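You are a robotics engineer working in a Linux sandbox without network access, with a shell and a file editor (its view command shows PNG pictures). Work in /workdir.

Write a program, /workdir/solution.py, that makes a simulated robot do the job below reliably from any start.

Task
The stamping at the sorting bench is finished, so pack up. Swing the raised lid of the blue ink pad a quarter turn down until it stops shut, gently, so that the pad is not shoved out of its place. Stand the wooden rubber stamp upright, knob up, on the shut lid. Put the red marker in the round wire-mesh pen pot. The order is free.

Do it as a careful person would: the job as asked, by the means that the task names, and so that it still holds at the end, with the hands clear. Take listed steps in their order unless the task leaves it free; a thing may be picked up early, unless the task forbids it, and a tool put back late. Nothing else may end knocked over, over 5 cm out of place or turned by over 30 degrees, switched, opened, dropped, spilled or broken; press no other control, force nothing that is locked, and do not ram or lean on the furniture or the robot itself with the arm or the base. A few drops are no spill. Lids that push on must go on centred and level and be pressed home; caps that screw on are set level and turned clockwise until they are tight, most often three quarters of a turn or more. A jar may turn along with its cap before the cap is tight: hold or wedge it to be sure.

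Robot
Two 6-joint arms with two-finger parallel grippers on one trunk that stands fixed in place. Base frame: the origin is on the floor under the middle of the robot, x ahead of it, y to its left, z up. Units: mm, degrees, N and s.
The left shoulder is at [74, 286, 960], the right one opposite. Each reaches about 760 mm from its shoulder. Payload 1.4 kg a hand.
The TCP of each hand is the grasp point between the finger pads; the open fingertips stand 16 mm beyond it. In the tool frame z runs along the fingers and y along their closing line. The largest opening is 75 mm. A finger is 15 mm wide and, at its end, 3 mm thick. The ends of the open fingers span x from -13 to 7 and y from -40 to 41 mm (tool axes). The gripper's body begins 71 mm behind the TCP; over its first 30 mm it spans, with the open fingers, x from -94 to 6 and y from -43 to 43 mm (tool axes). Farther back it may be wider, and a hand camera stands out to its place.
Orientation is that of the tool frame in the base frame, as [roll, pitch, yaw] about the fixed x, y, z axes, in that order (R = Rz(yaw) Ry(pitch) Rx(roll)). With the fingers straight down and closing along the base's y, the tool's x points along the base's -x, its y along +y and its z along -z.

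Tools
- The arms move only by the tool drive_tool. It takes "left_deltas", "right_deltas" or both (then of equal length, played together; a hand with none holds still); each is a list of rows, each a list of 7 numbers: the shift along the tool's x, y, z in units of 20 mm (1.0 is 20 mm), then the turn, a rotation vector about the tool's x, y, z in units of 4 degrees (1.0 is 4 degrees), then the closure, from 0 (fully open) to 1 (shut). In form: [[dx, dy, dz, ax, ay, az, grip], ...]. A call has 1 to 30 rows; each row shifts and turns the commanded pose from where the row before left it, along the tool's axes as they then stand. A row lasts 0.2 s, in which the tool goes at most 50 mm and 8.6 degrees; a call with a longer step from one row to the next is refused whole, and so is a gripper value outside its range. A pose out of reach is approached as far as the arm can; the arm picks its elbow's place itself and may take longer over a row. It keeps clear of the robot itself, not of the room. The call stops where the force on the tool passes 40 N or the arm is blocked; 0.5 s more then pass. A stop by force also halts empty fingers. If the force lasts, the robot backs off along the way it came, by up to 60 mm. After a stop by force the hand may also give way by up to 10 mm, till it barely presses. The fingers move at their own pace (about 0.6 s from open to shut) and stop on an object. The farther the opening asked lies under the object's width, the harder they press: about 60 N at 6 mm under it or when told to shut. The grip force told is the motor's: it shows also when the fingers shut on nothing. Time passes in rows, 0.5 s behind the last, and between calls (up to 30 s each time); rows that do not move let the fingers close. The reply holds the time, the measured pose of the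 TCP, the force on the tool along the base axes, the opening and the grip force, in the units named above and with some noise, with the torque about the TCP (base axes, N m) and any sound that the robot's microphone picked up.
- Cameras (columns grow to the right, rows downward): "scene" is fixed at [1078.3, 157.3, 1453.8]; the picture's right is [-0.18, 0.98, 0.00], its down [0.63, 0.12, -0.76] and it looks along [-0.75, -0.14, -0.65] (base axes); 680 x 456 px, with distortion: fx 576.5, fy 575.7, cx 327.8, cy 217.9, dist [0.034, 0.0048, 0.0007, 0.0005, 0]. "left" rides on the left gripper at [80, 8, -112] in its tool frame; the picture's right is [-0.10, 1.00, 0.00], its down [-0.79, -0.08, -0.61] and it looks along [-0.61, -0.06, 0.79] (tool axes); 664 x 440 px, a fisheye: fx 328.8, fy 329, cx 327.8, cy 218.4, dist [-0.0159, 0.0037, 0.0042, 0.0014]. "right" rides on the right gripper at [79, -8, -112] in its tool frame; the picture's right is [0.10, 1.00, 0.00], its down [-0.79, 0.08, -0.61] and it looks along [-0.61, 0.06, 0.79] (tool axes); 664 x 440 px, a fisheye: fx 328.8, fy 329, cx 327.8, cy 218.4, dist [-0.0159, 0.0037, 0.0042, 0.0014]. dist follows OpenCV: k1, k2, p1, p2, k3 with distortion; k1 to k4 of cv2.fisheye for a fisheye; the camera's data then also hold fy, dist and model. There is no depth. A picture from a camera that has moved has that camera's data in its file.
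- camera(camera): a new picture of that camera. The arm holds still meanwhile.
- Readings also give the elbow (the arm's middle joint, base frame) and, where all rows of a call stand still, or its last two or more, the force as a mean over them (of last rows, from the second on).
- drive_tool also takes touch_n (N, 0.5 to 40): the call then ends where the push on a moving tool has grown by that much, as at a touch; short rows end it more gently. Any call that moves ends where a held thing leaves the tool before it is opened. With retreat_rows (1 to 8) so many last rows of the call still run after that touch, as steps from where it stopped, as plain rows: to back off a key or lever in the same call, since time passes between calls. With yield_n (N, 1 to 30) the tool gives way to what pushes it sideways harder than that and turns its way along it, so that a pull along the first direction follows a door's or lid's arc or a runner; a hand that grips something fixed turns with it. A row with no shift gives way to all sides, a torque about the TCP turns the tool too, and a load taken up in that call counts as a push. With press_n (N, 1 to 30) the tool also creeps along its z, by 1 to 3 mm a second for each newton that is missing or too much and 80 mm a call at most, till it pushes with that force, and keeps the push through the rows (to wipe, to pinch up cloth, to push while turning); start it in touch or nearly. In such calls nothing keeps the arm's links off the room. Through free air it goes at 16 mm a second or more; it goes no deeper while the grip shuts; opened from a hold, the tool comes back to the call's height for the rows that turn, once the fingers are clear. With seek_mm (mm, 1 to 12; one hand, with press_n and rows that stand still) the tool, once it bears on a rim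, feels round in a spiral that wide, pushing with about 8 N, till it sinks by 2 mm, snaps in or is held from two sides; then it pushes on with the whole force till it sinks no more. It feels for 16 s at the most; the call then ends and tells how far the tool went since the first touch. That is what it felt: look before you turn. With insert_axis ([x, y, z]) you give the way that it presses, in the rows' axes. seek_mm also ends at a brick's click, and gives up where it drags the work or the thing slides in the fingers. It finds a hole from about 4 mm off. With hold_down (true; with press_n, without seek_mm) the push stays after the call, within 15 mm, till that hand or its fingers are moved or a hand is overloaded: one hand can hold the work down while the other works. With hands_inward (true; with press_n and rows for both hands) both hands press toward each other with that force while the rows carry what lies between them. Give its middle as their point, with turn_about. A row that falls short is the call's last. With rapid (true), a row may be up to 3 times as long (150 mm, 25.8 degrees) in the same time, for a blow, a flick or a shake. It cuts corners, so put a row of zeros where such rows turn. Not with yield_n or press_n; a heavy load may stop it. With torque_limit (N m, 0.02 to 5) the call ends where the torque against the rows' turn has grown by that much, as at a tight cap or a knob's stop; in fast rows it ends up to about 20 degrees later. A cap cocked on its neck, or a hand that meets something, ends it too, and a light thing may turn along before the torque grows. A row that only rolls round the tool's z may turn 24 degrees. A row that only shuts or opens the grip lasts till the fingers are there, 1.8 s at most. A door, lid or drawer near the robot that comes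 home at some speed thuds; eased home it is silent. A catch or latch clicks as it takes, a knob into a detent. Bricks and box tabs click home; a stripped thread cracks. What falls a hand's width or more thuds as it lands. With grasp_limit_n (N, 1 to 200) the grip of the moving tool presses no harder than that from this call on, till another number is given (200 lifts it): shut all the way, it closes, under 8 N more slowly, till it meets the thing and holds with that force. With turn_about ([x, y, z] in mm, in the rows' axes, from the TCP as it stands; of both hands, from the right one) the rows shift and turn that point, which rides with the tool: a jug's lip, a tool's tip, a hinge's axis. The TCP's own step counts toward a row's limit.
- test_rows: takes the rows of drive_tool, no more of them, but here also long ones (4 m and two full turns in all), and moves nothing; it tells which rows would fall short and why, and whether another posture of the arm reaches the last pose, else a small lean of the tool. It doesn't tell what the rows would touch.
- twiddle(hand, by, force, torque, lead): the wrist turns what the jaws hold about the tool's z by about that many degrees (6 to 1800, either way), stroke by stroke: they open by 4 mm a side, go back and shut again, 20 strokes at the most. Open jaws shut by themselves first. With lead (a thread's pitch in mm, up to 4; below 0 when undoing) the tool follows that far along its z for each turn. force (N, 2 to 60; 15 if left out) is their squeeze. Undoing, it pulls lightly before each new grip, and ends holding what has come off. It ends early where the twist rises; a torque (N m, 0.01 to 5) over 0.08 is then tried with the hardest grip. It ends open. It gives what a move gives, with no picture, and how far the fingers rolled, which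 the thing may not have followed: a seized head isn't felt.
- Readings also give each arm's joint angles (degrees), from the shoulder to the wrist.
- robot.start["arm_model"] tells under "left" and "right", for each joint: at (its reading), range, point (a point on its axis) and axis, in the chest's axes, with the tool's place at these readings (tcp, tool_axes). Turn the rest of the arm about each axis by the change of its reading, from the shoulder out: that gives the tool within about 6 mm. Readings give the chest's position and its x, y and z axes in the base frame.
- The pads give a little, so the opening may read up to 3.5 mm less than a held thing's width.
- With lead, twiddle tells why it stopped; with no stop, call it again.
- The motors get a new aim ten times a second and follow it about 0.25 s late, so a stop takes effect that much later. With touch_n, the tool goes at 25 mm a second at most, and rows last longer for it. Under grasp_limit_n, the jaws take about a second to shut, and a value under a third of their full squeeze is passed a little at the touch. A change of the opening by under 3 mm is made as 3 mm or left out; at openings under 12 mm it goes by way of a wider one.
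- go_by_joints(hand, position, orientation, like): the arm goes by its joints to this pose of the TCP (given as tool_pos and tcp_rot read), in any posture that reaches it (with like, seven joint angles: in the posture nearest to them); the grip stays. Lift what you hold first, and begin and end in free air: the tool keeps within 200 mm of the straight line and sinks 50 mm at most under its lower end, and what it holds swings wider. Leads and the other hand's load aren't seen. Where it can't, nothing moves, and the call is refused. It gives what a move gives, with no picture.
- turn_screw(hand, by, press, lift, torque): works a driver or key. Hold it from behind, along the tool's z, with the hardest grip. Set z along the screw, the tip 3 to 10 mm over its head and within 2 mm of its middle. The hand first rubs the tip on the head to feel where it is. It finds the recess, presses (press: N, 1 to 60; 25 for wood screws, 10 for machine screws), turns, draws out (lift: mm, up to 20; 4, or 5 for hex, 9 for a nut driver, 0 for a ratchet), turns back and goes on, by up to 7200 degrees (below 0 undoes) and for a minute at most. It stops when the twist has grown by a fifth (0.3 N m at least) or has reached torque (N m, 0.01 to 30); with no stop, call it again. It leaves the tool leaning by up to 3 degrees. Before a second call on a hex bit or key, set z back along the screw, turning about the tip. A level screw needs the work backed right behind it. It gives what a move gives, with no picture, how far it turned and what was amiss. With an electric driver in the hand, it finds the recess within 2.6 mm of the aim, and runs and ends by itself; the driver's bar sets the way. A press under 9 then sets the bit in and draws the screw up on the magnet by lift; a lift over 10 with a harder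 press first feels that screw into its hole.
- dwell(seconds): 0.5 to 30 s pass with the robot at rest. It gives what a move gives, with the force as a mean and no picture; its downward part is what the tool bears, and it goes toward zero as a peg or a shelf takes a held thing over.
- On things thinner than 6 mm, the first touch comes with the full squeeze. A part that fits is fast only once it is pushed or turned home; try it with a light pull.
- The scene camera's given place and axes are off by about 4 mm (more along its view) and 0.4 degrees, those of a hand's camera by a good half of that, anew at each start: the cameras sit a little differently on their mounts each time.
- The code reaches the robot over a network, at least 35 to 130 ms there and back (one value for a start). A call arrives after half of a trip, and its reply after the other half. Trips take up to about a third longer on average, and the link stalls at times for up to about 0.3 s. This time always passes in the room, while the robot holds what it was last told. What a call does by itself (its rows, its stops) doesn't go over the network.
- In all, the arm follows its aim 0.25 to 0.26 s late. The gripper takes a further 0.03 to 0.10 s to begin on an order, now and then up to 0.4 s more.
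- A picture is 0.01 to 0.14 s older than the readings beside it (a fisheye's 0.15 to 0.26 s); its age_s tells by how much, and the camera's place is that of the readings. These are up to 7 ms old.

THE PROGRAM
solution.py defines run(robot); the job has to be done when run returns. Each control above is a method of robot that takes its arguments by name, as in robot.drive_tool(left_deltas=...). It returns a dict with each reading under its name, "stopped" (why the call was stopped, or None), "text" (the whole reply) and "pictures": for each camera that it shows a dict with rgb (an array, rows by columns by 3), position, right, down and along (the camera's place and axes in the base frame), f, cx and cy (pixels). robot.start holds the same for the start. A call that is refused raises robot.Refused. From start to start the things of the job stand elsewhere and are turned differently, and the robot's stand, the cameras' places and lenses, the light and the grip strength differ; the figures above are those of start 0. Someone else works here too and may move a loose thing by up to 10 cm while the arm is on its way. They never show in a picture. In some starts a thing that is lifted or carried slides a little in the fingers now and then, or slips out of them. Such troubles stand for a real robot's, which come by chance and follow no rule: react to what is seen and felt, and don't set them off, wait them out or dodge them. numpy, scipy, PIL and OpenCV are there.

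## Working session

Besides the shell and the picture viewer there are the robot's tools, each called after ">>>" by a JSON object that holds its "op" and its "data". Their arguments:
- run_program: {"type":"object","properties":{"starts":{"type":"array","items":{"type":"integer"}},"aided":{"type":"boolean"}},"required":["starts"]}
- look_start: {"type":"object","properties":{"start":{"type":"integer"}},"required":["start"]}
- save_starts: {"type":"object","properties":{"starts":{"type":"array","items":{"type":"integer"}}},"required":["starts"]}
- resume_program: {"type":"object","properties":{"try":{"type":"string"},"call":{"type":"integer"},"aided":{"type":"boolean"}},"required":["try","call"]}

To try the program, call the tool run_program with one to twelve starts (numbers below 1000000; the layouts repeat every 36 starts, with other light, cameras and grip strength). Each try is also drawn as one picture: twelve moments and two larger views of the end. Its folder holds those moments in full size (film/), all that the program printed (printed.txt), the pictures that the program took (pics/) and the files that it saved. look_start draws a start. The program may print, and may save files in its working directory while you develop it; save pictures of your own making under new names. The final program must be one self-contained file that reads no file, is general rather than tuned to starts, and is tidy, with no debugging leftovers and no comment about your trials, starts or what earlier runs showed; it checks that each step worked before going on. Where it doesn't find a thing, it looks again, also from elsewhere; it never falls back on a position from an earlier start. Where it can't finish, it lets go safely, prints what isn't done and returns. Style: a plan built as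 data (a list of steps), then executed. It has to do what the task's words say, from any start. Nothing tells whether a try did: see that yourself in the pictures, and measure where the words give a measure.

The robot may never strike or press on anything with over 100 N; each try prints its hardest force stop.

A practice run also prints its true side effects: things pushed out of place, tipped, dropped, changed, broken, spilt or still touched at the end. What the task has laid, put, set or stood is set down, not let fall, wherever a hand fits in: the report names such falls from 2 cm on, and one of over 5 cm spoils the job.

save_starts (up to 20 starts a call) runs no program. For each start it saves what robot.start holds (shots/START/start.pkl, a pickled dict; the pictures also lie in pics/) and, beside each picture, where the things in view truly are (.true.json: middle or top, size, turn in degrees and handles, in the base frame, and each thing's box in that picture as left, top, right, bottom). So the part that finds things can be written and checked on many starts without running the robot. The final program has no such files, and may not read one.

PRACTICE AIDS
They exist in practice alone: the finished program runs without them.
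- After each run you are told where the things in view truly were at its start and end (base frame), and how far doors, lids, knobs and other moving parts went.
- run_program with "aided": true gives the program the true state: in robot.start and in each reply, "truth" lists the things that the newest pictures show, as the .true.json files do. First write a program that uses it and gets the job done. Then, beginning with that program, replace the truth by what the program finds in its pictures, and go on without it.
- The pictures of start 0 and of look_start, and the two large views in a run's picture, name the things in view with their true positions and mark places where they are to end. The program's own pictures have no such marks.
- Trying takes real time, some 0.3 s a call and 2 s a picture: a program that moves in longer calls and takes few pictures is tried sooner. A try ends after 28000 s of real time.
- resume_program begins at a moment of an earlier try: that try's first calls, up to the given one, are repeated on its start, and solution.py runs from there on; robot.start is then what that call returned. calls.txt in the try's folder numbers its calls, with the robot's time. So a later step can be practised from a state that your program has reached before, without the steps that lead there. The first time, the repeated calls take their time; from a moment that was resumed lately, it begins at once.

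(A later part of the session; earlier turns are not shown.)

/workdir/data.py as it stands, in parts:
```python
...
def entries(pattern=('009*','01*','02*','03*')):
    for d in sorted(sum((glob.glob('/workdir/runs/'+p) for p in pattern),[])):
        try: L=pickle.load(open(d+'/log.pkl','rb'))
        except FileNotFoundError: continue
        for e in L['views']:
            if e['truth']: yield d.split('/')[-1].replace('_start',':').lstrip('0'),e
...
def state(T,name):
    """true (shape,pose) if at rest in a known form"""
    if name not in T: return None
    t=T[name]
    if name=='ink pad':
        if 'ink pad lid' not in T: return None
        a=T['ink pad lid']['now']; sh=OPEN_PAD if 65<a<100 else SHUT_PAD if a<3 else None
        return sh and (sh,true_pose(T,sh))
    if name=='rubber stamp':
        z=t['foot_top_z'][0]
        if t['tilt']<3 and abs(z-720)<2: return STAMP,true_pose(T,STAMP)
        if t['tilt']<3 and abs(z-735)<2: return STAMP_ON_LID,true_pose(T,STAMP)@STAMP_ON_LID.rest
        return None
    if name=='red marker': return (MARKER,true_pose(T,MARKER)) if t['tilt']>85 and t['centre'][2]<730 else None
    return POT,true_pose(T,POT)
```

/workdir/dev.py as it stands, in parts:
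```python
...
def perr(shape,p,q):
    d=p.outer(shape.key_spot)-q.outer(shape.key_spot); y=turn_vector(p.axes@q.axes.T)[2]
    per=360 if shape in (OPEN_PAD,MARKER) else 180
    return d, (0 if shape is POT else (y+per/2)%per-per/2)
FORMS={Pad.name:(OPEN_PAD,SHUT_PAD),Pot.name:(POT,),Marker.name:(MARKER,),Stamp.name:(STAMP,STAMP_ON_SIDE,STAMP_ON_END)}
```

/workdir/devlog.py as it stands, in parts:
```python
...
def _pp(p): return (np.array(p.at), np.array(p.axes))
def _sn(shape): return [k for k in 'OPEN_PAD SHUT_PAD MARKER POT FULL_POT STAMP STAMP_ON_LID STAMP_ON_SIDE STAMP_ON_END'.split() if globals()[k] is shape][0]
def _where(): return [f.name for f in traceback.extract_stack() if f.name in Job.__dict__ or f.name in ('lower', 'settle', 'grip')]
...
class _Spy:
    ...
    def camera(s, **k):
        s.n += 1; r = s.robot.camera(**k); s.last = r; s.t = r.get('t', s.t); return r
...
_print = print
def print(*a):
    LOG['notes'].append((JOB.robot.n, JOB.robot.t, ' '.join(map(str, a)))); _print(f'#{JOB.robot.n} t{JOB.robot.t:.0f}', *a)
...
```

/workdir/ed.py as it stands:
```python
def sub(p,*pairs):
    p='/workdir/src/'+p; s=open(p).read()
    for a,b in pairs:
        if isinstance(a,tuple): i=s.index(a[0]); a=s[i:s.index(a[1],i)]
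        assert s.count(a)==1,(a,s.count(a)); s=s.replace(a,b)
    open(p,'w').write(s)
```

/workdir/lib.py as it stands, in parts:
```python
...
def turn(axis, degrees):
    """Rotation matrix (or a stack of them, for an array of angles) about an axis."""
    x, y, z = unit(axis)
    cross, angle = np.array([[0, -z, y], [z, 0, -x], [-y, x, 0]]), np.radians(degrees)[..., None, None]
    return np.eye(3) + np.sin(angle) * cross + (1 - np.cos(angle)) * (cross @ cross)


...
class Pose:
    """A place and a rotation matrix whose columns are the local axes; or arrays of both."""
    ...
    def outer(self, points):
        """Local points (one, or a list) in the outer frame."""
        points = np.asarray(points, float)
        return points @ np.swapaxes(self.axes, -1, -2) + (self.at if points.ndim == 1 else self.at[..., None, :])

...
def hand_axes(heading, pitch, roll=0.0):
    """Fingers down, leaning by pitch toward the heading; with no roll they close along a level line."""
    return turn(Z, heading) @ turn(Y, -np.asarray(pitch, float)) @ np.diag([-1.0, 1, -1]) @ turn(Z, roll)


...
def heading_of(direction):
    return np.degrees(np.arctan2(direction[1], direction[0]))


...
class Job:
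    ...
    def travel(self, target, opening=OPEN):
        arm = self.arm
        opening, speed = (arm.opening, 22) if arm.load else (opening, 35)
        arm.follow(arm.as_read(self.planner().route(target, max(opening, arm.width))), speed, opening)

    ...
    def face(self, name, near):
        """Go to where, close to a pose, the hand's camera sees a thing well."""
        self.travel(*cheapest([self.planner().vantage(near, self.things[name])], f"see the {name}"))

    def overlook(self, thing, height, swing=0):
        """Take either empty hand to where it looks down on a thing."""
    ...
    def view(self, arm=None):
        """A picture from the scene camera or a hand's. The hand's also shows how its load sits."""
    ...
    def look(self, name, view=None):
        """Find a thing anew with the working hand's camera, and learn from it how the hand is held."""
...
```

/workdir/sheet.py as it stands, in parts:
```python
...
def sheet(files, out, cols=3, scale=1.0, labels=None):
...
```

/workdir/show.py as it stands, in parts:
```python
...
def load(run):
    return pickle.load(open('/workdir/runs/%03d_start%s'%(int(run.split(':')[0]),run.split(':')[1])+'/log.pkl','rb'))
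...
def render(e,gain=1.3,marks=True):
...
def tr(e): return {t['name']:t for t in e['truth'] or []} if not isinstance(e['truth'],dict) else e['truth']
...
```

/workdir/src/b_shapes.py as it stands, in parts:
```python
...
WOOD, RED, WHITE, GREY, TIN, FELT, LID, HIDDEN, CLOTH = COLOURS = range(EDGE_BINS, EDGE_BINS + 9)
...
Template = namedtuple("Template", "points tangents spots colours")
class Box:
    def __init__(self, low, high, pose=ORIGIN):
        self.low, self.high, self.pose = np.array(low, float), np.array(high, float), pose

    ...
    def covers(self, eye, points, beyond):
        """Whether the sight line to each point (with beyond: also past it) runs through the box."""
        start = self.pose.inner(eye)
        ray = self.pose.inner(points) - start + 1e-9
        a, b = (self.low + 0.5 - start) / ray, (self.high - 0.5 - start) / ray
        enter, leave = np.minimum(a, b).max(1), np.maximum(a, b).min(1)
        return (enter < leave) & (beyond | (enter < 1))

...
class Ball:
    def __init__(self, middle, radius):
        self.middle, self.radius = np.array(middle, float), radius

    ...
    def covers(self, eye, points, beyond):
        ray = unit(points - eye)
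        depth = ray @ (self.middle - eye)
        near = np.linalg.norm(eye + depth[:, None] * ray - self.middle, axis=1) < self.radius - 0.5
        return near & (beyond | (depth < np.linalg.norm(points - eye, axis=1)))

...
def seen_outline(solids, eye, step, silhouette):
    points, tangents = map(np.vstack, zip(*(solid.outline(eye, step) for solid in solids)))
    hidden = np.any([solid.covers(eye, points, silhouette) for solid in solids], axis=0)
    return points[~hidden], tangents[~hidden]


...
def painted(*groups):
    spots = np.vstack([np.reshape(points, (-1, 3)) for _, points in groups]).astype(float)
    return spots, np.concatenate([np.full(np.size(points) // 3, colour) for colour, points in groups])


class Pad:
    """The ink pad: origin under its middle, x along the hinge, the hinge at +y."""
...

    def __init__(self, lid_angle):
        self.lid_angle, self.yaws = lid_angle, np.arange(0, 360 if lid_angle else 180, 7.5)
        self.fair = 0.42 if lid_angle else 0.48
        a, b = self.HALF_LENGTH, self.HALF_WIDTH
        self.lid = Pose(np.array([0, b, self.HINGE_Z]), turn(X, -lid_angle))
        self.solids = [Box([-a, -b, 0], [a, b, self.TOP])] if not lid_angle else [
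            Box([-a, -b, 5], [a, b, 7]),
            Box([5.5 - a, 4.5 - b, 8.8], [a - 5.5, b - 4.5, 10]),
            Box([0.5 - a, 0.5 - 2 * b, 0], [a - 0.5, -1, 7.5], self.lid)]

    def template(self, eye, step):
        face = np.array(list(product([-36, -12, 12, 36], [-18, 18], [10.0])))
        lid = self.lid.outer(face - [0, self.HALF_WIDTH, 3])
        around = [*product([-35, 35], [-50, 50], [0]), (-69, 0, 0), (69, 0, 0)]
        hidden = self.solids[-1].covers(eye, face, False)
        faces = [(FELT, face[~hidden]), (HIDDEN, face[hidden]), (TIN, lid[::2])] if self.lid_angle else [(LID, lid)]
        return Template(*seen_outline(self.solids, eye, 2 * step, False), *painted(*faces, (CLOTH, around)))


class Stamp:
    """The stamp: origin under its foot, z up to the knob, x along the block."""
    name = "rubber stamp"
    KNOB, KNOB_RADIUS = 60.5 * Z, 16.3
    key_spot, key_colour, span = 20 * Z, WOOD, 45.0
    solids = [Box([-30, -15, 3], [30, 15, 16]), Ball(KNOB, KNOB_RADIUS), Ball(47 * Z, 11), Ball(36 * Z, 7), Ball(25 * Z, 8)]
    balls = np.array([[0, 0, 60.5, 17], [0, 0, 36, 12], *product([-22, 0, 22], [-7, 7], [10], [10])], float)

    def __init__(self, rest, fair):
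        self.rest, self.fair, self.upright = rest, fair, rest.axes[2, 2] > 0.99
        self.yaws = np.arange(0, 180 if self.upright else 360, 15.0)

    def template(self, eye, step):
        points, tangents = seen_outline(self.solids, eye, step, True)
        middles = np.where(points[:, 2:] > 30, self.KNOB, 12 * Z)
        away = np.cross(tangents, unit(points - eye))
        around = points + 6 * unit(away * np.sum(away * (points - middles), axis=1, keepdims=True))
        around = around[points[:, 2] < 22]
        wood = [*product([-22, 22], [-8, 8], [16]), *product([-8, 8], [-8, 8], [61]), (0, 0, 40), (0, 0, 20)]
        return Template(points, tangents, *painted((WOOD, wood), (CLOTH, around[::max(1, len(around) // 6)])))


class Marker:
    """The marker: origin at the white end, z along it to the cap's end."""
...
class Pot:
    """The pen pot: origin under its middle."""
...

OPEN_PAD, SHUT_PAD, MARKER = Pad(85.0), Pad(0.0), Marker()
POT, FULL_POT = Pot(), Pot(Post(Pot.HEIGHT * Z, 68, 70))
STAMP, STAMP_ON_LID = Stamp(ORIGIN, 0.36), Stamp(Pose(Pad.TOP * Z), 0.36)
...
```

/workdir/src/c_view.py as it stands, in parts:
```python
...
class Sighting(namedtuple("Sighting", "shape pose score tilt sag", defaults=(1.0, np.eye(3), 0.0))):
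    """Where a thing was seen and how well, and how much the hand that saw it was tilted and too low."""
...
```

>>> {"op": "run_program", "data": {"starts": [10,13,15,32,14,16,17,19,20,21,22,24], "aided": true}}

```text
start 10: the program ran to its end; ended at 222 s after 121 calls; force stops 0; side effects: none; picture: runs/011_start10/film.png
truly, at the start (base frame, mm): ink pad lid middle [557.0, -147.0, 764.0], turned to 85.0 degrees (shut 0.0, open 180.0); rubber stamp middle [438.0, -238.0, 759.0], turned -116.0 degrees; ink pad middle [596.0, -149.0, 726.0], turned 86.0 degrees; red marker middle [614.0, -45.0, 727.0], turned -90.0 degrees; pen pot middle [471.0, 187.0, 769.0], turned 58.0 degrees
truly, at the end (base frame, mm): ink pad lid middle [598.0, -149.0, 733.0], turned to -0.0 degrees (shut 0.0, open 180.0); rubber stamp middle [603.0, -151.0, 775.0], turned -92.0 degrees; ink pad middle [598.0, -149.0, 726.0], turned 86.0 degrees; red marker middle [467.0, 205.0, 803.0], turned -67.0 degrees; pen pot middle [471.0, 187.0, 769.0], turned 58.0 degrees
truly, parts that move: ink pad lid turns from 0 (shut) to 180 (open) degrees: 85 at the start, -0 to 85 on the way, -0 at the end
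#121 t222 All done.

start 13: the program ran to its end; ended at 203 s after 128 calls; force stops 0; side effects: none; picture: runs/011_start13/film.png
truly, at the start (base frame, mm): ink pad lid middle [202.0, -490.0, 764.0], turned to 85.0 degrees (shut 0.0, open 180.0); rubber stamp middle [139.0, -519.0, 759.0], turned -116.0 degrees; ink pad middle [223.0, -457.0, 726.0], turned 147.0 degrees; red marker middle [403.0, -325.0, 727.0], turned -135.0 degrees; pen pot middle [467.0, -70.0, 769.0], turned 7.0 degrees; marker cap middle [450.0, -372.0, 727.0], turned -135.0 degrees; oblong clear tub middle [523.0, -536.0, 754.0], turned -137.0 degrees
truly, at the end (base frame, mm): ink pad lid middle [223.0, -457.0, 733.0], turned to -0.0 degrees (shut 0.0, open 180.0); rubber stamp middle [226.0, -459.0, 775.0], turned -33.0 degrees; ink pad middle [223.0, -457.0, 726.0], turned 147.0 degrees; red marker middle [462.0, -94.0, 810.0], turned 80.0 degrees; pen pot middle [467.0, -70.0, 769.0], turned 7.0 degrees; oblong transfer offcut middle [335.0, -727.0, 725.0], its own corners [[342.0, -698.0, 724.0], [307.0, -736.0, 724.0], [327.0, -755.0, 724.0], [363.0, -717.0, 724.0]], 100% lying open; cut-out transfer middle [363.0, -731.0, 725.0], its own corners [[361.0, -695.0, 724.0], [327.0, -730.0, 726.0], [376.0, -753.0, 724.0], [385.0, -744.0, 724.0]], 100% lying open; oblong clear tub middle [523.0, -536.0, 754.0], turned -137.0 degrees; pointed transfer offcut middle [337.0, -776.0, 724.0], its own corners [[333.0, -758.0, 724.0], [333.0, -758.0, 724.0], [335.0, -792.0, 724.0], [352.0, -779.0, 724.0]], 100% lying open
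truly, parts that move: ink pad lid turns from 0 (shut) to 180 (open) degrees: 85 at the start, -0 to 85 on the way, -0 at the end; large catalogue cover turns from 0 (shut) to 178 (open) degrees: -0 at the start, -0 to -0 on the way, -0 at the end
#128 t203 All done.

start 15: the program ran to its end; ended at 184 s after 118 calls; force stops 0; side effects: none; picture: runs/011_start15/film.png
truly, at the start (base frame, mm): ink pad lid middle [357.0, -416.0, 764.0], turned to 85.0 degrees (shut 0.0, open 180.0); rubber stamp middle [264.0, -460.0, 759.0], turned 74.0 degrees; ink pad middle [353.0, -377.0, 726.0], turned -173.0 degrees; red marker middle [438.0, -290.0, 727.0], turned -135.0 degrees; pen pot middle [499.0, -8.0, 769.0], turned -156.0 degrees; marker cap middle [485.0, -337.0, 727.0], turned -135.0 degrees; oblong clear tub middle [559.0, -501.0, 754.0], turned -137.0 degrees; oblong transfer offcut middle [370.0, -691.0, 725.0], its own corners [[377.0, -663.0, 724.0], [342.0, -701.0, 724.0], [362.0, -720.0, 724.0], [398.0, -682.0, 724.0]], 100% lying open; cut-out transfer middle [398.0, -696.0, 725.0], its own corners [[396.0, -659.0, 724.0], [362.0, -695.0, 726.0], [412.0, -718.0, 724.0], [420.0, -709.0, 724.0]], 100% lying open; large black button middle [621.0, -433.0, 730.0], turned -112.0 degrees; pointed transfer offcut middle [372.0, -740.0, 724.0], its own corners [[368.0, -723.0, 724.0], [368.0, -723.0, 724.0], [371.0, -756.0, 724.0], [388.0, -744.0, 724.0]], 100% lying open
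truly, at the end (base frame, mm): ink pad lid middle [337.0, -401.0, 722.0], turned to 180.0 degrees (shut 0.0, open 180.0); rubber stamp middle [339.0, -399.0, 763.0], turned 13.0 degrees; ink pad middle [322.0, -329.0, 727.0], turned -168.0 degrees; red marker middle [476.0, -9.0, 808.0], turned 89.0 degrees; pen pot middle [499.0, -8.0, 769.0], turned -156.0 degrees; oblong transfer offcut middle [370.0, -691.0, 725.0], its own corners [[377.0, -663.0, 724.0], [342.0, -701.0, 724.0], [362.0, -720.0, 724.0], [398.0, -682.0, 724.0]], 100% lying open; cut-out transfer middle [398.0, -696.0, 725.0], its own corners [[396.0, -659.0, 724.0], [362.0, -695.0, 726.0], [412.0, -718.0, 724.0], [420.0, -709.0, 724.0]], 100% lying open; pointed transfer offcut middle [372.0, -740.0, 724.0], its own corners [[368.0, -723.0, 724.0], [368.0, -723.0, 724.0], [371.0, -756.0, 724.0], [388.0, -744.0, 724.0]], 100% lying open; oblong clear tub middle [559.0, -501.0, 754.0], turned -137.0 degrees; blank grey slip middle [212.0, -838.0, 731.0], its own corners [[223.0, -811.0, 730.0], [186.0, -852.0, 730.0], [201.0, -866.0, 730.0], [239.0, -825.0, 729.0]], 100% lying open
truly, parts that move: ink pad lid turns from 0 (shut) to 180 (open) degrees: 85 at the start, 85 to 180 on the way, 180 at the end; large catalogue cover turns from 0 (shut) to 178 (open) degrees: -0 at the start, -0 to -0 on the way, -0 at the end
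#14 t34 setback: the ink pad has been moved
#118 t184 All done.

start 32: the program ran to its end; ended at 298 s after 159 calls; force stops 0; side effects: none; picture: runs/011_start32/film.png
truly, at the start (base frame, mm): ink pad lid middle [563.0, -52.0, 764.0], turned to 85.0 degrees (shut 0.0, open 180.0); rubber stamp middle [329.0, -319.0, 759.0], turned 82.0 degrees; ink pad middle [570.0, -90.0, 726.0], turned 10.0 degrees; red marker middle [515.0, 55.0, 727.0], turned -90.0 degrees; pen pot middle [494.0, 213.0, 769.0], turned 12.0 degrees; marker cap middle [581.0, 55.0, 727.0], turned -90.0 degrees
truly, at the end (base frame, mm): ink pad lid middle [572.0, -90.0, 733.0], turned to -0.0 degrees (shut 0.0, open 180.0); rubber stamp middle [578.0, -83.0, 775.0], turned -170.0 degrees; ink pad middle [572.0, -90.0, 726.0], turned 10.0 degrees; red marker middle [488.0, 217.0, 814.0], turned -66.0 degrees; pen pot middle [494.0, 213.0, 769.0], turned 12.0 degrees
truly, parts that move: ink pad lid turns from 0 (shut) to 180 (open) degrees: 85 at the start, -0 to 85 on the way, -0 at the end; large catalogue cover turns from 0 (shut) to 178 (open) degrees: -0 at the start, -0 to -0 on the way, -0 at the end
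#93 t174 setback: the marker is not in the pot
#97 t185 setback: the red marker is not where it was
#100 t189 setback: the marker is not in the pot
#118 t230 setback: the red marker was not found
#159 t298 All done.

start 14: the program ran to its end; ended at 202 s after 138 calls; force stops 0; side effects: none; picture: runs/011_start14/film.png
truly, at the start (base frame, mm): ink pad lid middle [537.0, -284.0, 764.0], turned to 85.0 degrees (shut 0.0, open 180.0); rubber stamp middle [377.0, -172.0, 759.0], turned 3.0 degrees; ink pad middle [538.0, -245.0, 726.0], turned 179.0 degrees; red marker middle [515.0, 55.0, 727.0], turned -90.0 degrees; pen pot middle [356.0, 122.0, 769.0], turned -130.0 degrees
truly, at the end (base frame, mm): ink pad lid middle [538.0, -245.0, 733.0], turned to -0.0 degrees (shut 0.0, open 180.0); rubber stamp middle [548.0, -237.0, 775.0], turned 43.0 degrees; ink pad middle [538.0, -245.0, 726.0], turned 179.0 degrees; red marker middle [354.0, 116.0, 814.0], turned 109.0 degrees; pen pot middle [356.0, 122.0, 769.0], turned -130.0 degrees; oblong transfer offcut middle [750.0, -277.0, 725.0], its own corners [[735.0, -252.0, 724.0], [737.0, -304.0, 724.0], [765.0, -303.0, 724.0], [763.0, -251.0, 724.0]], 100% lying open; cut-out transfer middle [773.0, -261.0, 725.0], its own corners [[746.0, -236.0, 724.0], [747.0, -285.0, 726.0], [799.0, -267.0, 724.0], [799.0, -254.0, 724.0]], 100% lying open; pointed transfer offcut middle [786.0, -311.0, 724.0], its own corners [[771.0, -301.0, 724.0], [771.0, -301.0, 724.0], [797.0, -323.0, 724.0], [800.0, -302.0, 724.0]], 100% lying open; oblong clear tub middle [749.0, -9.0, 754.0], turned -92.0 degrees; blank grey slip middle [743.0, -493.0, 731.0], its own corners [[731.0, -466.0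, 730.0], [734.0, -521.0, 730.0], [755.0, -520.0, 730.0], [752.0, -465.0, 729.0]], 100% lying open; coral bowl middle [914.0, -161.0, 763.0], turned -90.0 degrees; marker cap middle [354.0, 116.0, 747.0], turned 109.0 degrees; large catalogue cover middle [777.0, -561.0, 728.0], turned to -0.0 degrees (shut 0.0, open 178.0); large catalogue middle [777.0, -561.0, 726.0], turned -89.0 degrees; transfer sheet middle [869.0, -469.0, 728.0], its own corners [[700.0, -381.0, 724.0], [899.0, -658.0, 730.0], [1039.0, -557.0, 727.0], [840.0, -281.0, 724.0]], 100% lying open; uniform flyer middle [792.0, -556.0, 728.0], its own corners [[623.0, -459.0, 728.0], [631.0, -666.0, 728.0], [961.0, -654.0, 728.0], [953.0, -446.0, 728.0]], 100% lying open
truly, parts that move: ink pad lid turns from 0 (shut) to 180 (open) degrees: 85 at the start, -0 to 85 on the way, -0 at the end; large catalogue cover turns from 0 (shut) to 178 (open) degrees: -0 at the start, -0 to -0 on the way, -0 at the end
#125 t200 setback: row 1 steps farther than a row can; nothing moved
#126 t200 setback: row 1 steps farther than a row can; nothing moved
#127 t200 setback: row 1 steps farther than a row can; nothing moved
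#128 t200 setback: row 1 steps farther than a row can; nothing moved
#129 t200 setback: row 1 steps farther than a row can; nothing moved
#130 t200 setback: row 1 steps farther than a row can; nothing moved
#131 t200 setback: row 1 steps farther than a row can; nothing moved
#132 t200 setback: row 1 steps farther than a row can; nothing moved
#133 t200 setback: row 1 steps farther than a row can; nothing moved
#134 t200 setback: row 1 steps farther than a row can; nothing moved
#135 t200 setback: row 1 steps farther than a row can; nothing moved
#136 t200 setback: row 1 steps farther than a row can; nothing moved
#137 t200 setback: row 1 steps farther than a row can; nothing moved
#138 t200 setback: row 1 steps farther than a row can; nothing moved
#138 t200 Not done: stand the stamp on the shut lid.

start 16: the program ran to its end; ended at 211 s after 125 calls; force stops 0; side effects: none; picture: runs/011_start16/film.png
truly, at the start (base frame, mm): ink pad lid middle [546.0, -148.0, 764.0], turned to 85.0 degrees (shut 0.0, open 180.0); rubber stamp middle [427.0, -262.0, 759.0], turned 146.0 degrees; ink pad middle [572.0, -119.0, 726.0], turned 138.0 degrees; red marker middle [565.0, 55.0, 727.0], turned -90.0 degrees; pen pot middle [448.0, 184.0, 769.0], turned -180.0 degrees
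truly, at the end (base frame, mm): ink pad lid middle [575.0, -118.0, 733.0], turned to -0.0 degrees (shut 0.0, open 180.0); rubber stamp middle [572.0, -117.0, 775.0], turned 153.0 degrees; ink pad middle [575.0, -118.0, 726.0], turned 138.0 degrees; red marker middle [441.0, 200.0, 803.0], turned -63.0 degrees; pen pot middle [448.0, 184.0, 769.0], turned -180.0 degrees
truly, parts that move: ink pad lid turns from 0 (shut) to 180 (open) degrees: 85 at the start, -0 to 85 on the way, -0 at the end; large catalogue cover turns from 0 (shut) to 178 (open) degrees: -0 at the start, -0 to -0 on the way, -0 at the end
#125 t211 All done.

start 17: the program ran to its end; ended at 263 s after 151 calls; force stops 0; side effects: none; picture: runs/011_start17/film.png
truly, at the start (base frame, mm): ink pad lid middle [438.0, -139.0, 764.0], turned to 85.0 degrees (shut 0.0, open 180.0); rubber stamp middle [366.0, -25.0, 759.0], turned 109.0 degrees; ink pad middle [475.0, -128.0, 726.0], turned 107.0 degrees; red marker middle [515.0, 105.0, 727.0], turned -90.0 degrees; pen pot middle [559.0, 280.0, 769.0], turned -1.0 degrees; marker cap middle [582.0, 105.0, 727.0], turned -90.0 degrees
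truly, at the end (base frame, mm): ink pad lid middle [479.0, -128.0, 733.0], turned to -0.0 degrees (shut 0.0, open 180.0); rubber stamp middle [483.0, -129.0, 775.0], turned 107.0 degrees; ink pad middle [479.0, -128.0, 726.0], turned 107.0 degrees; red marker middle [540.0, 297.0, 811.0], turned -20.0 degrees; pen pot middle [559.0, 280.0, 769.0], turned -1.0 degrees
truly, parts that move: ink pad lid turns from 0 (shut) to 180 (open) degrees: 85 at the start, -0 to 85 on the way, -0 at the end
#43 t88 setback: the left arm stopped short: the red marker slipped out
#46 t93 setback: the marker is not in the pot
#151 t263 All done.

start 19: the program ran to its end; ended at 235 s after 124 calls; force stops 0; side effects: none; picture: runs/011_start19/film.png
truly, at the start (base frame, mm): ink pad lid middle [500.0, -94.0, 764.0], turned to 85.0 degrees (shut 0.0, open 180.0); rubber stamp middle [351.0, -317.0, 759.0], turned 153.0 degrees; ink pad middle [500.0, -133.0, 726.0], turned 0.0 degrees; red marker middle [515.0, 55.0, 727.0], turned -90.0 degrees; pen pot middle [347.0, 146.0, 769.0], turned 17.0 degrees; marker cap middle [581.0, 55.0, 727.0], turned -90.0 degrees
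truly, at the end (base frame, mm): ink pad lid middle [553.0, -105.0, 722.0], turned to 180.0 degrees (shut 0.0, open 180.0); rubber stamp middle [555.0, -106.0, 763.0], turned -140.0 degrees; ink pad middle [565.0, -177.0, 727.0], turned 9.0 degrees; red marker middle [354.0, 164.0, 803.0], turned -71.0 degrees; pen pot middle [347.0, 146.0, 769.0], turned 17.0 degrees
truly, parts that move: ink pad lid turns from 0 (shut) to 180 (open) degrees: 85 at the start, 85 to 180 on the way, 180 at the end
#15 t43 setback: the ink pad is not where it was
#124 t235 All done.

start 20: the program ran to its end; ended at 472 s after 224 calls; force stops 0; side effects: none; picture: runs/011_start20/film.png
truly, at the start (base frame, mm): ink pad lid middle [297.0, -400.0, 764.0], turned to 85.0 degrees (shut 0.0, open 180.0); rubber stamp middle [166.0, -522.0, 759.0], turned 46.0 degrees; ink pad middle [277.0, -433.0, 726.0], turned -32.0 degrees; red marker middle [403.0, -325.0, 727.0], turned -135.0 degrees; pen pot middle [453.0, -42.0, 769.0], turned -102.0 degrees; marker cap middle [450.0, -372.0, 727.0], turned -135.0 degrees; oblong clear tub middle [523.0, -536.0, 754.0], turned -137.0 degrees
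truly, at the end (base frame, mm): ink pad lid middle [276.0, -434.0, 733.0], turned to -0.0 degrees (shut 0.0, open 180.0); rubber stamp middle [277.0, -433.0, 775.0], turned 133.0 degrees; ink pad middle [276.0, -434.0, 726.0], turned -32.0 degrees; red marker middle [449.0, -40.0, 814.0], turned 86.0 degrees; pen pot middle [453.0, -42.0, 769.0], turned -102.0 degrees; oblong transfer offcut middle [335.0, -727.0, 725.0], its own corners [[342.0, -698.0, 724.0], [307.0, -736.0, 724.0], [327.0, -755.0, 724.0], [363.0, -717.0, 724.0]], 100% lying open; cut-out transfer middle [363.0, -731.0, 725.0], its own corners [[361.0, -695.0, 724.0], [327.0, -730.0, 726.0], [376.0, -753.0, 724.0], [385.0, -744.0, 724.0]], 100% lying open; oblong clear tub middle [523.0, -536.0, 754.0], turned -137.0 degrees; pointed transfer offcut middle [337.0, -776.0, 724.0], its own corners [[333.0, -758.0, 724.0], [333.0, -758.0, 724.0], [335.0, -792.0, 724.0], [352.0, -779.0, 724.0]], 100% lying open
truly, parts that move: ink pad lid turns from 0 (shut) to 180 (open) degrees: 85 at the start, -0 to 85 on the way, -0 at the end; large catalogue cover turns from 0 (shut) to 178 (open) degrees: -0 at the start, -0 to -0 on the way, -0 at the end
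#83 t132 setback: the marker is not in the pot
#101 t182 setback: the red marker was not found
#103 t189 setback: the marker is not in the pot
#121 t238 setback: the red marker was not found
#123 t244 setback: the marker is not in the pot
#141 t292 setback: the red marker was not found
#143 t299 setback: the marker is not in the pot
#161 t347 setback: the red marker was not found
#163 t353 setback: the marker is not in the pot
#181 t401 setback: the red marker was not found
#183 t408 setback: the marker is not in the pot
#224 t472 Not done: put the marker in the pen pot.

start 21: the program ran to its end; ended at 204 s after 122 calls; force stops 0; side effects: none; picture: runs/011_start21/film.png
truly, at the start (base frame, mm): ink pad lid middle [560.0, -74.0, 764.0], turned to 85.0 degrees (shut 0.0, open 180.0); rubber stamp middle [536.0, -239.0, 759.0], turned -96.0 degrees; ink pad middle [584.0, -43.0, 726.0], turned 142.0 degrees; red marker middle [565.0, 55.0, 727.0], turned -90.0 degrees; pen pot middle [476.0, 330.0, 769.0], turned -85.0 degrees; marker cap middle [631.0, 55.0, 727.0], turned -90.0 degrees
truly, at the end (base frame, mm): ink pad lid middle [586.0, -41.0, 733.0], turned to -0.0 degrees (shut 0.0, open 180.0); rubber stamp middle [591.0, -36.0, 775.0], turned -51.0 degrees; ink pad middle [586.0, -41.0, 726.0], turned 142.0 degrees; red marker middle [468.0, 314.0, 802.0], turned 82.0 degrees; pen pot middle [476.0, 330.0, 769.0], turned -85.0 degrees; marker cap middle [484.0, 348.0, 746.0], turned 82.0 degrees
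truly, parts that move: ink pad lid turns from 0 (shut) to 180 (open) degrees: 85 at the start, -0 to 85 on the way, -0 at the end; large catalogue cover turns from 0 (shut) to 178 (open) degrees: -0 at the start, -0 to -0 on the way, -0 at the end
#122 t204 All done.

start 22: the program ran to its end; ended at 243 s after 134 calls; force stops 0; side effects: none; picture: runs/011_start22/film.png
truly, at the start (base frame, mm): ink pad lid middle [560.0, -45.0, 764.0], turned to 85.0 degrees (shut 0.0, open 180.0); rubber stamp middle [377.0, -84.0, 759.0], turned 128.0 degrees; ink pad middle [537.0, -14.0, 726.0], turned -143.0 degrees; red marker middle [515.0, 105.0, 727.0], turned -90.0 degrees; pen pot middle [496.0, 242.0, 769.0], turned 57.0 degrees; marker cap middle [582.0, 105.0, 727.0], turned -90.0 degrees
truly, at the end (base frame, mm): ink pad lid middle [538.0, -13.0, 733.0], turned to -0.0 degrees (shut 0.0, open 180.0); rubber stamp middle [541.0, -13.0, 775.0], turned 38.0 degrees; ink pad middle [538.0, -13.0, 726.0], turned -143.0 degrees; red marker middle [486.0, 266.0, 809.0], turned -103.0 degrees; pen pot middle [496.0, 242.0, 769.0], turned 57.0 degrees
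truly, parts that move: ink pad lid turns from 0 (shut) to 180 (open) degrees: 85 at the start, -0 to 85 on the way, -0 at the end
#134 t243 All done.

start 24: the program ran to its end; ended at 218 s after 128 calls; force stops 0; side effects: none; picture: runs/011_start24/film.png
truly, at the start (base frame, mm): ink pad lid middle [565.0, -71.0, 764.0], turned to 85.0 degrees (shut 0.0, open 180.0); rubber stamp middle [440.0, -207.0, 759.0], turned -170.0 degrees; ink pad middle [562.0, -110.0, 726.0], turned -5.0 degrees; red marker middle [615.0, 55.0, 727.0], turned -90.0 degrees; pen pot middle [470.0, 274.0, 769.0], turned -116.0 degrees
truly, at the end (base frame, mm): ink pad lid middle [565.0, -109.0, 733.0], turned to -0.0 degrees (shut 0.0, open 180.0); rubber stamp middle [556.0, -120.0, 775.0], turned 38.0 degrees; ink pad middle [565.0, -109.0, 726.0], turned -5.0 degrees; red marker middle [451.0, 256.0, 811.0], turned 67.0 degrees; pen pot middle [470.0, 274.0, 769.0], turned -116.0 degrees; oblong clear tub middle [849.0, -9.0, 754.0], turned -92.0 degrees; oblong transfer offcut middle [850.0, -277.0, 725.0], its own corners [[835.0, -252.0, 724.0], [837.0, -304.0, 724.0], [865.0, -303.0, 724.0], [863.0, -251.0, 724.0]], 100% lying open; cut-out transfer middle [873.0, -261.0, 725.0], its own corners [[846.0, -236.0, 724.0], [847.0, -285.0, 726.0], [899.0, -267.0, 724.0], [899.0, -254.0, 724.0]], 100% lying open; marker cap middle [464.0, 275.0, 748.0], turned 67.0 degrees; pointed transfer offcut middle [886.0, -311.0, 724.0], its own corners [[871.0, -301.0, 724.0], [871.0, -301.0, 724.0], [897.0, -323.0, 724.0], [900.0, -302.0, 724.0]], 100% lying open
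truly, parts that move: ink pad lid turns from 0 (shut) to 180 (open) degrees: 85 at the start, -0 to 85 on the way, -0 at the end
#31 t75 setback: the red marker has been moved
#32 t78 setback: the marker is not in the pot
#116 t203 setback: the right arm stopped short: it lags far behind
#117 t203 setback: there is no free way to move the right hand
#118 t203 setback: there is no free way to move the right hand
#119 t203 setback: there is no free way to move the right hand
#128 t218 setback: the right arm stopped short: it lags far behind
#128 t218 setback: there is no free way to move the right hand
#128 t218 setback: there is no free way to move the right hand
#128 t218 setback: there is no free way to move the right hand
#128 t218 setback: there is no free way to move the right hand
#128 t218 setback: there is no free way to move the right hand
#128 t218 setback: there is no free way to move the right hand
#128 t218 setback: there is no free way to move the right hand
#128 t218 setback: there is no free way to move the right hand
#128 t218 setback: there is no free way to move the right hand
#128 t218 setback: there is no free way to move the right hand
#128 t218 setback: there is no free way to move the right hand
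#128 t218 setback: there is no free way to move the right hand
#128 t218 setback: there is no free way to move the right hand
#128 t218 setback: there is no free way to move the right hand
#128 t218 Not done: stand the stamp on the shut lid.
```

```bash
cd /workdir && export OMP_NUM_THREADS=1 OPENBLAS_NUM_THREADS=1; cat > hist.py <<'EOF'
from show import *
L=load(sys.argv[1]); lo,hi=map(int,sys.argv[2:4]); names=sys.argv[4].split(',')
for e in L['views']:
    if lo<=e['n']<=hi:
        T=tr(e); print(e['n'],round(e['t'],1),e['cam'],e['where'][-1],[(t['centre'],t.get('yaw',t.get('now')),t.get('tilt','')) for n in names for k,t in T.items() if k.endswith(n)])
EOF
for s in 15 19; do python show.py 11:$s finds 4 20 | cut -c1-200; python hist.py 11:$s 0 20 pad,lid; python show.py 11:$s moves 4 19 | cut -c1-150; done; python -c "
from show import *
A=load('11:15');B=load('11:19')
E=[e for e in A['views'] if 8<=e['n']<=17 and e['cam']!='scene'][-4:]+[e for e in B['views'] if 8<=e['n']<=19 and e['cam']!='scene'][-4:]
sheet([render(e) for e in E],'v/s.png',cols=4,scale=0.7,labels=[str(e['n']) for e in E])"
```

```text
5 right locate/search any None share None -> ('STAMP', [263, -462, 740], 2.72, 'tilt', 3.0, 'sag', 4.7) off None {'STAMP': 2.72} 
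7 right shut_lid/look again OPEN_PAD share 1.0 -> ('OPEN_PAD', [360, -381, 728], 1.87, 'tilt', 0.8, 'sag', -0.5) off 12 {'OPEN_PAD': 1.87} 
9 right shut_lid/confirm again OPEN_PAD share 1.0 -> ('OPEN_PAD', [357, -386, 728], 1.9, 'tilt', 1.3, 'sag', -2.3) off 5 {'OPEN_PAD': 1.9} 
11 right shut_lid/confirm again OPEN_PAD share 0.81 -> ('OPEN_PAD', [361, -385, 728], 1.59, 'tilt', 1.5, 'sag', 2.0) off 4 {'OPEN_PAD': 1.59} 
14 right shut_lid/confirm again OPEN_PAD share 0.77 -> ('OPEN_PAD', [427, -311, 728], 1.06, 'tilt', 0.2, 'sag', -1.6) off 159 {'OPEN_PAD': 1.06} 
16 scene locate/glance again OPEN_PAD share 1.0 -> ('OPEN_PAD', [337, -331, 728], 1.2, 'tilt', 0.0, 'sag', 0.0) off 161 {'OPEN_PAD': 1.2} 
16 scene locate/glance again POT share 1.0 -> ('POT', [510, -10, 722], 2.48, 'tilt', 0.0, 'sag', 0.1) off 0 {'POT': 2.48} 
16 scene locate/glance again MARKER share 1.0 -> ('MARKER', [456, -296, 727], 2.74, 'tilt', 0.0, 'sag', -0.0) off 0 {'MARKER': 2.74} 
16 scene locate/glance again STAMP share 1.0 -> ('STAMP', [279, -460, 740], 2.36, 'tilt', 0.1, 'sag', 0.0) off 17 {'STAMP': 2.36} 
18 right do/check_lid again SHUT_PAD share 1.0 -> ('SHUT_PAD', [337, -410, 728], 1.71, 'tilt', 6.4, 'sag', -2.2) off 81 {'SHUT_PAD': 1.71} 
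19 scene locate/glance again SHUT_PAD share 1.0 -> None off None {'SHUT_PAD': 0.81} 
19 scene locate/glance again POT share 1.0 -> ('POT', [510, -10, 722], 2.4, 'tilt', 0.0, 'sag', 0.0) off 0 {'POT': 2.4} 
19 scene locate/glance again MARKER share 1.0 -> ('MARKER', [456, -296, 727], 2.73, 'tilt', 0.0, 'sag', 0.0) off 0 {'MARKER': 2.73} 
19 scene locate/glance again STAMP share 1.0 -> ('STAMP', [281, -459, 740], 2.01, 'tilt', 0.0, 'sag', -0.0) off 19 {'STAMP': 2.01} 
3 6.8 scene locate [([353.0, -377.0, 726.0], -173.0, 0), ([357.0, -416.0, 764.0], 85.0, '')]
5 18.4 right search [([353.0, -377.0, 726.0], -173.0, 0), ([357.0, -416.0, 764.0], 85.0, '')]
7 21.8 right look [([353.0, -377.0, 726.0], -173.0, 0), ([357.0, -416.0, 764.0], 85.0, ''), ([757.0, -293.0, 732.0], -135.0, 0)]
9 25.5 right confirm [([353.0, -377.0, 726.0], -173.0, 0), ([357.0, -416.0, 764.0], 85.0, ''), ([757.0, -293.0, 732.0], -135.0, 0)]
11 29.5 right confirm [([353.0, -377.0, 726.0], -173.0, 0), ([357.0, -416.0, 764.0], 85.0, '')]
14 34.4 right confirm [([321.0, -329.0, 726.0], -168.0, 0), ([337.0, -401.0, 723.0], 180.0, '')]
16 39.9 scene glance [([321.0, -329.0, 726.0], -168.0, 0), ([337.0, -401.0, 723.0], 180.0, '')]
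18 46.3 right check_lid [([321.0, -329.0, 726.0], -168.0, 0), ([337.0, -401.0, 723.0], 180.0, ''), ([757.0, -293.0, 732.0], -135.0, 0)]
19 46.3 scene glance [([321.0, -329.0, 726.0], -168.0, 0), ([337.0, -401.0, 723.0], 180.0, ''), ([757.0, -293.0, 732.0], -135.0, 0)]
4 18.4 r 6 do/overlook/travel [280.6, -461.2, 913.8] lag [-0.7, -1.8, 3.8] 0.6 F [-2, 1, 2] w 75.0  
6 21.8 r 8 shut_lid/face/travel [371.3, -384.2, 884.1] lag [-3.8, 1.5, 1.6] 0.2 F [-2, 0, 1] w 75.0  
8 25.5 r 1 shut_lid/face/travel [363.5, -385.8, 865.9] lag [0.2, 2.1, -1.2] 0.5 F [4, -2, 0] w 75.0  
10 29.5 r 3 do/shut_lid/travel [358.1, -449.2, 839.7] lag [-2.9, 3.6, -0.0] 0.7 F [-5, 3, 0] w 0.0  
12 33.7 r 5 do/shut_lid/settle [369.2, -455.7, 796.6] lag [1.4, -0.0, 4.3] 0.5 F [2, -1, 0] w 0.0  
13 34.4 r 1 do/shut_lid/settle [364.5, -453.2, 791.7] lag [0.9, -0.9, 4.3] 0.7 F [0, 0, 2] w 0.0  
15 39.9 r 8 attempt/do/withdraw [360.8, -450.5, 853.2] lag [-2.8, 1.8, -6.2] 0.9 F [-1, 0, -3] w 0.0  
17 46.3 r 16 check_lid/overlook/travel [336.3, -332.4, 847.7] lag [-0.5, -1.4, -1.5] 0.8 F [2, 0, 0] w 75.0  
6 right shut_lid/look again OPEN_PAD share 1.0 -> ('OPEN_PAD', [504, -134, 728], 1.69, 'tilt', 1.6, 'sag', -1.7) off 8 {'OPEN_PAD': 1.69} 
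8 right shut_lid/confirm again OPEN_PAD share 0.98 -> ('OPEN_PAD', [506, -136, 728], 1.69, 'tilt', 0.5, 'sag', 0.3) off 3 {'OPEN_PAD': 1.69} 
10 right shut_lid/confirm again OPEN_PAD share 0.66 -> ('OPEN_PAD', [508, -138, 728], 1.38, 'tilt', 4.9, 'sag', 3.6) off 3 {'OPEN_PAD': 1.38} 
15 right shut_lid/confirm again OPEN_PAD share 0.69 -> None off None {'OPEN_PAD': 0.64} 
19 scene check_lid/locate any None share None -> ('OPEN_PAD', [573, -174, 728], 1.28, 'tilt', 0.0, 'sag', -0.0) off None {'OPEN_PAD': 1.28} 
3 7.4 scene locate [([500.0, -133.0, 726.0], 0.0, 0), ([500.0, -94.0, 764.0], 85.0, '')]
6 28.2 right look [([500.0, -133.0, 726.0], 0.0, 0), ([500.0, -94.0, 764.0], 85.0, '')]
8 32.2 right confirm [([500.0, -133.0, 726.0], 0.0, 0), ([500.0, -94.0, 764.0], 85.0, '')]
10 36.3 right confirm [([500.0, -133.0, 726.0], 0.0, 0), ([500.0, -94.0, 764.0], 85.0, ''), ([742.0, 278.0, 732.0], -90.0, 0)]
15 43.1 right confirm [([565.0, -177.0, 726.0], 9.0, 0), ([553.0, -105.0, 723.0], 180.0, ''), ([742.0, 278.0, 732.0], -90.0, 0)]
19 57.4 scene locate [([565.0, -177.0, 726.0], 9.0, 0), ([553.0, -105.0, 723.0], 180.0, '')]
4 26.7 r 30 shut_lid/face/travel [482.7, -157.6, 896.8] lag [-0.3, -2.2, 2.2] 0.8 F [-6, -4, -2] w 75.1  
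5 28.2 r 4 shut_lid/face/travel [506.0, -124.5, 885.1] lag [-0.3, -1.8, 2.2] 1.0 F [-6, -3, 0] w 75.1  
7 32.2 r 2 shut_lid/face/travel [518.2, -124.2, 850.5] lag [-1.9, 3.1, 4.4] 0.3 F [-7, -3, 0] w 75.1  
9 36.3 r 3 do/shut_lid/travel [503.3, -68.5, 846.1] lag [1.6, 1.6, 4.6] 0.7 F [-11, -7, -2] w 0.0  
11 40.5 r 5 do/shut_lid/settle [503.3, -69.6, 800.5] lag [1.7, 2.3, 9.6] 0.7 F [-6, -3, 2] w 0.0  
12 41.3 r 1 do/shut_lid/settle [502.8, -72.0, 792.0] lag [0.7, 1.9, 6.5] 0.7 F [0, 0, 1] w 0.0  
13 42.3 r 1 do/shut_lid/settle [502.3, -72.1, 792.3] lag [-0.8, 1.5, 3.7] 0.5 F [1, 2, -1] w 0.0  
14 43.1 r 1 do/shut_lid/settle [503.3, -72.0, 793.3] lag [-1.3, 1.2, 1.9] 0.3 F [-3, 0, 0] w 0.0  
16 49.2 r 8 attempt/do/withdraw [502.1, -74.5, 853.7] lag [-2.5, -1.3, -9.7] 1.0 F [-3, -2, -2] w 0.0  
17 56.0 r 30 locate/park/travel [255.8, -470.2, 1005.1] lag [-0.6, -0.2, -2.7] 0.5 F [-1, 2, -2] w 75.1  
18 57.4 r 4 locate/park/travel [232.7, -506.1, 1021.3] lag [-0.7, 0.8, -0.9] 0.4 F [0, 3, -3] w 75.1  
```

View /workdir/v/s.png

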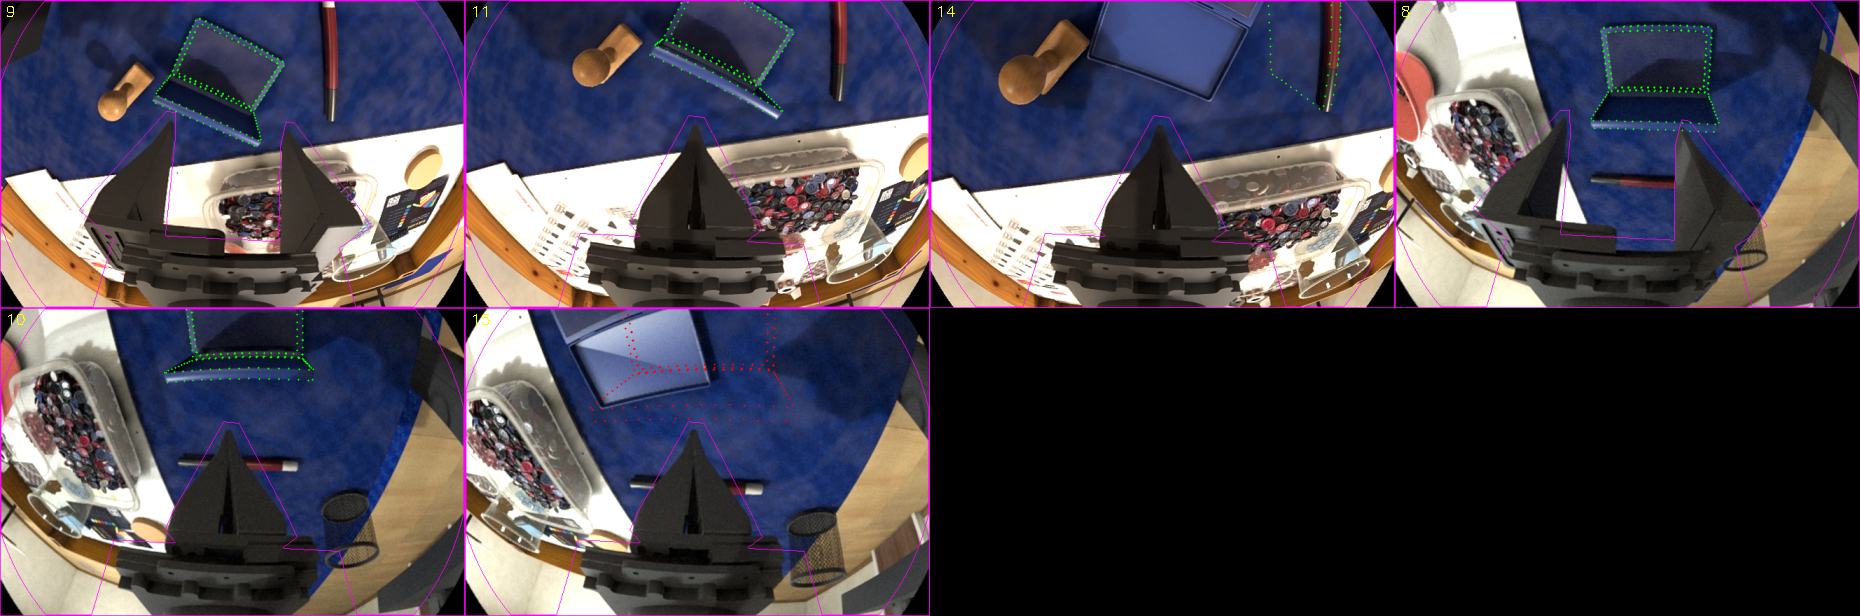

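```bash
cd /workdir && export OMP_NUM_THREADS=1 OPENBLAS_NUM_THREADS=1; python - <<'EOF'
from ed import sub
sub('b_shapes.py',
(("    def __init__(self, lid_angle):","        a, b = self.HALF"),'''    def __init__(self, lid_angle, lid_colour, fair):
        self.lid_angle, self.lid_colour, self.fair = lid_angle, lid_colour, fair
        self.yaws = np.arange(0, 360 if lid_angle else 180, 7.5)
'''),
(("        lid = self.lid.outer(face","class Stamp:"),'''        lid = self.lid.outer(face - [0, self.HALF_WIDTH, 5])
        behind = 122 if self.lid_angle > 90 else 50
        around = [*product([-35, 35], [-50, behind], [0]), (-69, 0, 0), (69, 0, 0)]
        hidden = self.solids[-1].covers(eye, face, False)
        faces = [(FELT, face[~hidden]), (HIDDEN, face[hidden]), (self.lid_colour, lid[::2])] if self.lid_angle else [(LID, lid)]
        return Template(*seen_outline(self.solids, eye, 2 * step, False), *painted(*faces, (CLOTH, around)))


'''),
("OPEN_PAD, SHUT_PAD, MARKER = Pad(85.0), Pad(0.0), Marker()","SHUT_PAD, OPEN_PAD, FLAT_PAD, MARKER = Pad(0.0, LID, 0.48), Pad(85.0, TIN, 0.42), Pad(180.0, LID, 0.45), Marker()"))
EOF
sed -i 's/OPEN_PAD SHUT_PAD/OPEN_PAD FLAT_PAD SHUT_PAD/' devlog.py bench.py
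sed -i 's/(OPEN_PAD,SHUT_PAD)/(OPEN_PAD,SHUT_PAD,FLAT_PAD)/; s/shape in (OPEN_PAD,MARKER)/shape in (OPEN_PAD,FLAT_PAD,MARKER)/' dev.py
sed -i 's/SHUT_PAD if a<3 else None/SHUT_PAD if a<3 else FLAT_PAD if a>170 else None/' data.py
cat > exp4.py <<'EOF'

# experiment harness: resumes with the true places as first beliefs
def _truth_things(job):
    r = job.robot.camera(camera='scene'); T = {t['name']: t for t in r['truth']}
    def P(n): return Pose([*T[n]['centre'][:2], 720.], turn(Z, T[n]['yaw']))
    a = T['ink pad lid']['now']
    job.things[Pad.name] = Sighting(FLAT_PAD if a > 130 else OPEN_PAD if a > 30 else SHUT_PAD, P(Pad.name)); job.forms[Pad.name] = [job.things[Pad.name].shape]
    job.things[Stamp.name] = Sighting(STAMP, P(Stamp.name)); job.things[Pot.name] = Sighting(POT, P(Pot.name))
    R = turn(Z, T[Marker.name]['yaw'] + 90); job.things[Marker.name] = Sighting(MARKER, Pose(P(Marker.name).at + R @ X * 7.75, R) @ MARKER.rest)
def _tell(job, cam='scene'):
    job.view(None if cam == 'scene' else job.arm); T = {t['name']: t for t in job.robot.last['truth']}
    print('truth', [(T[n]['centre'], T[n].get('now', T[n].get('yaw'))) for n in ('ink pad', 'ink pad lid') if n in T])
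def _exp(robot):
    _print(list(robot.start), list(robot.start.get('pictures', [])))
    job = Job(robot); _truth_things(job)
    job.overlook(job.things[Pad.name], 130); job.look(Pad.name); arm = job.arm; pad = job.things[Pad.name].pose
    h = heading_of(pad.at - arm.base)
    for off in (60, 110):
        job.travel(Pose(pad.outer([0, 72, 0]) + off * turn(Z, h) @ X * 0.5 + 60 * Z, hand_axes(h, 25 if off > 100 else 0))); job.view(arm)
_run = _exp
EOF
./mk.sh exp4.py; python - <<'EOF'
from data import *
last={}
for key,e in entries():
    T=tr(e)
    for n in ('ink pad','rubber stamp','red marker','pen pot'):
        if n in T:
            c=np.array(T[n]['centre']); o=last.get((key,n))
            if o is not None and np.hypot(*(c-o[0])[:2])>20 and abs(c[2]-o[0][2])<2 and c[2]<770 and (n!='red marker' or c[2]<730): print(key,n,o[1],'->',e['n'],e['where'][-2:],(c-o[0])[:2],T.get('ink pad lid',{}).get('now') if n=='ink pad' else '')
            last[key,n]=(c,e['n'])
EOF
```

```text
9:3 ink pad 8 -> 31 ['inspect', 'look'] [ 39. -37.] -0.0
10:13 ink pad 32 -> 45 ['check_lid', 'look'] [-16.  60.] -0.0
11:15 ink pad 11 -> 14 ['shut_lid', 'confirm'] [-32.  48.] 180.0
11:19 ink pad 10 -> 15 ['shut_lid', 'confirm'] [ 65. -44.] 180.0
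```

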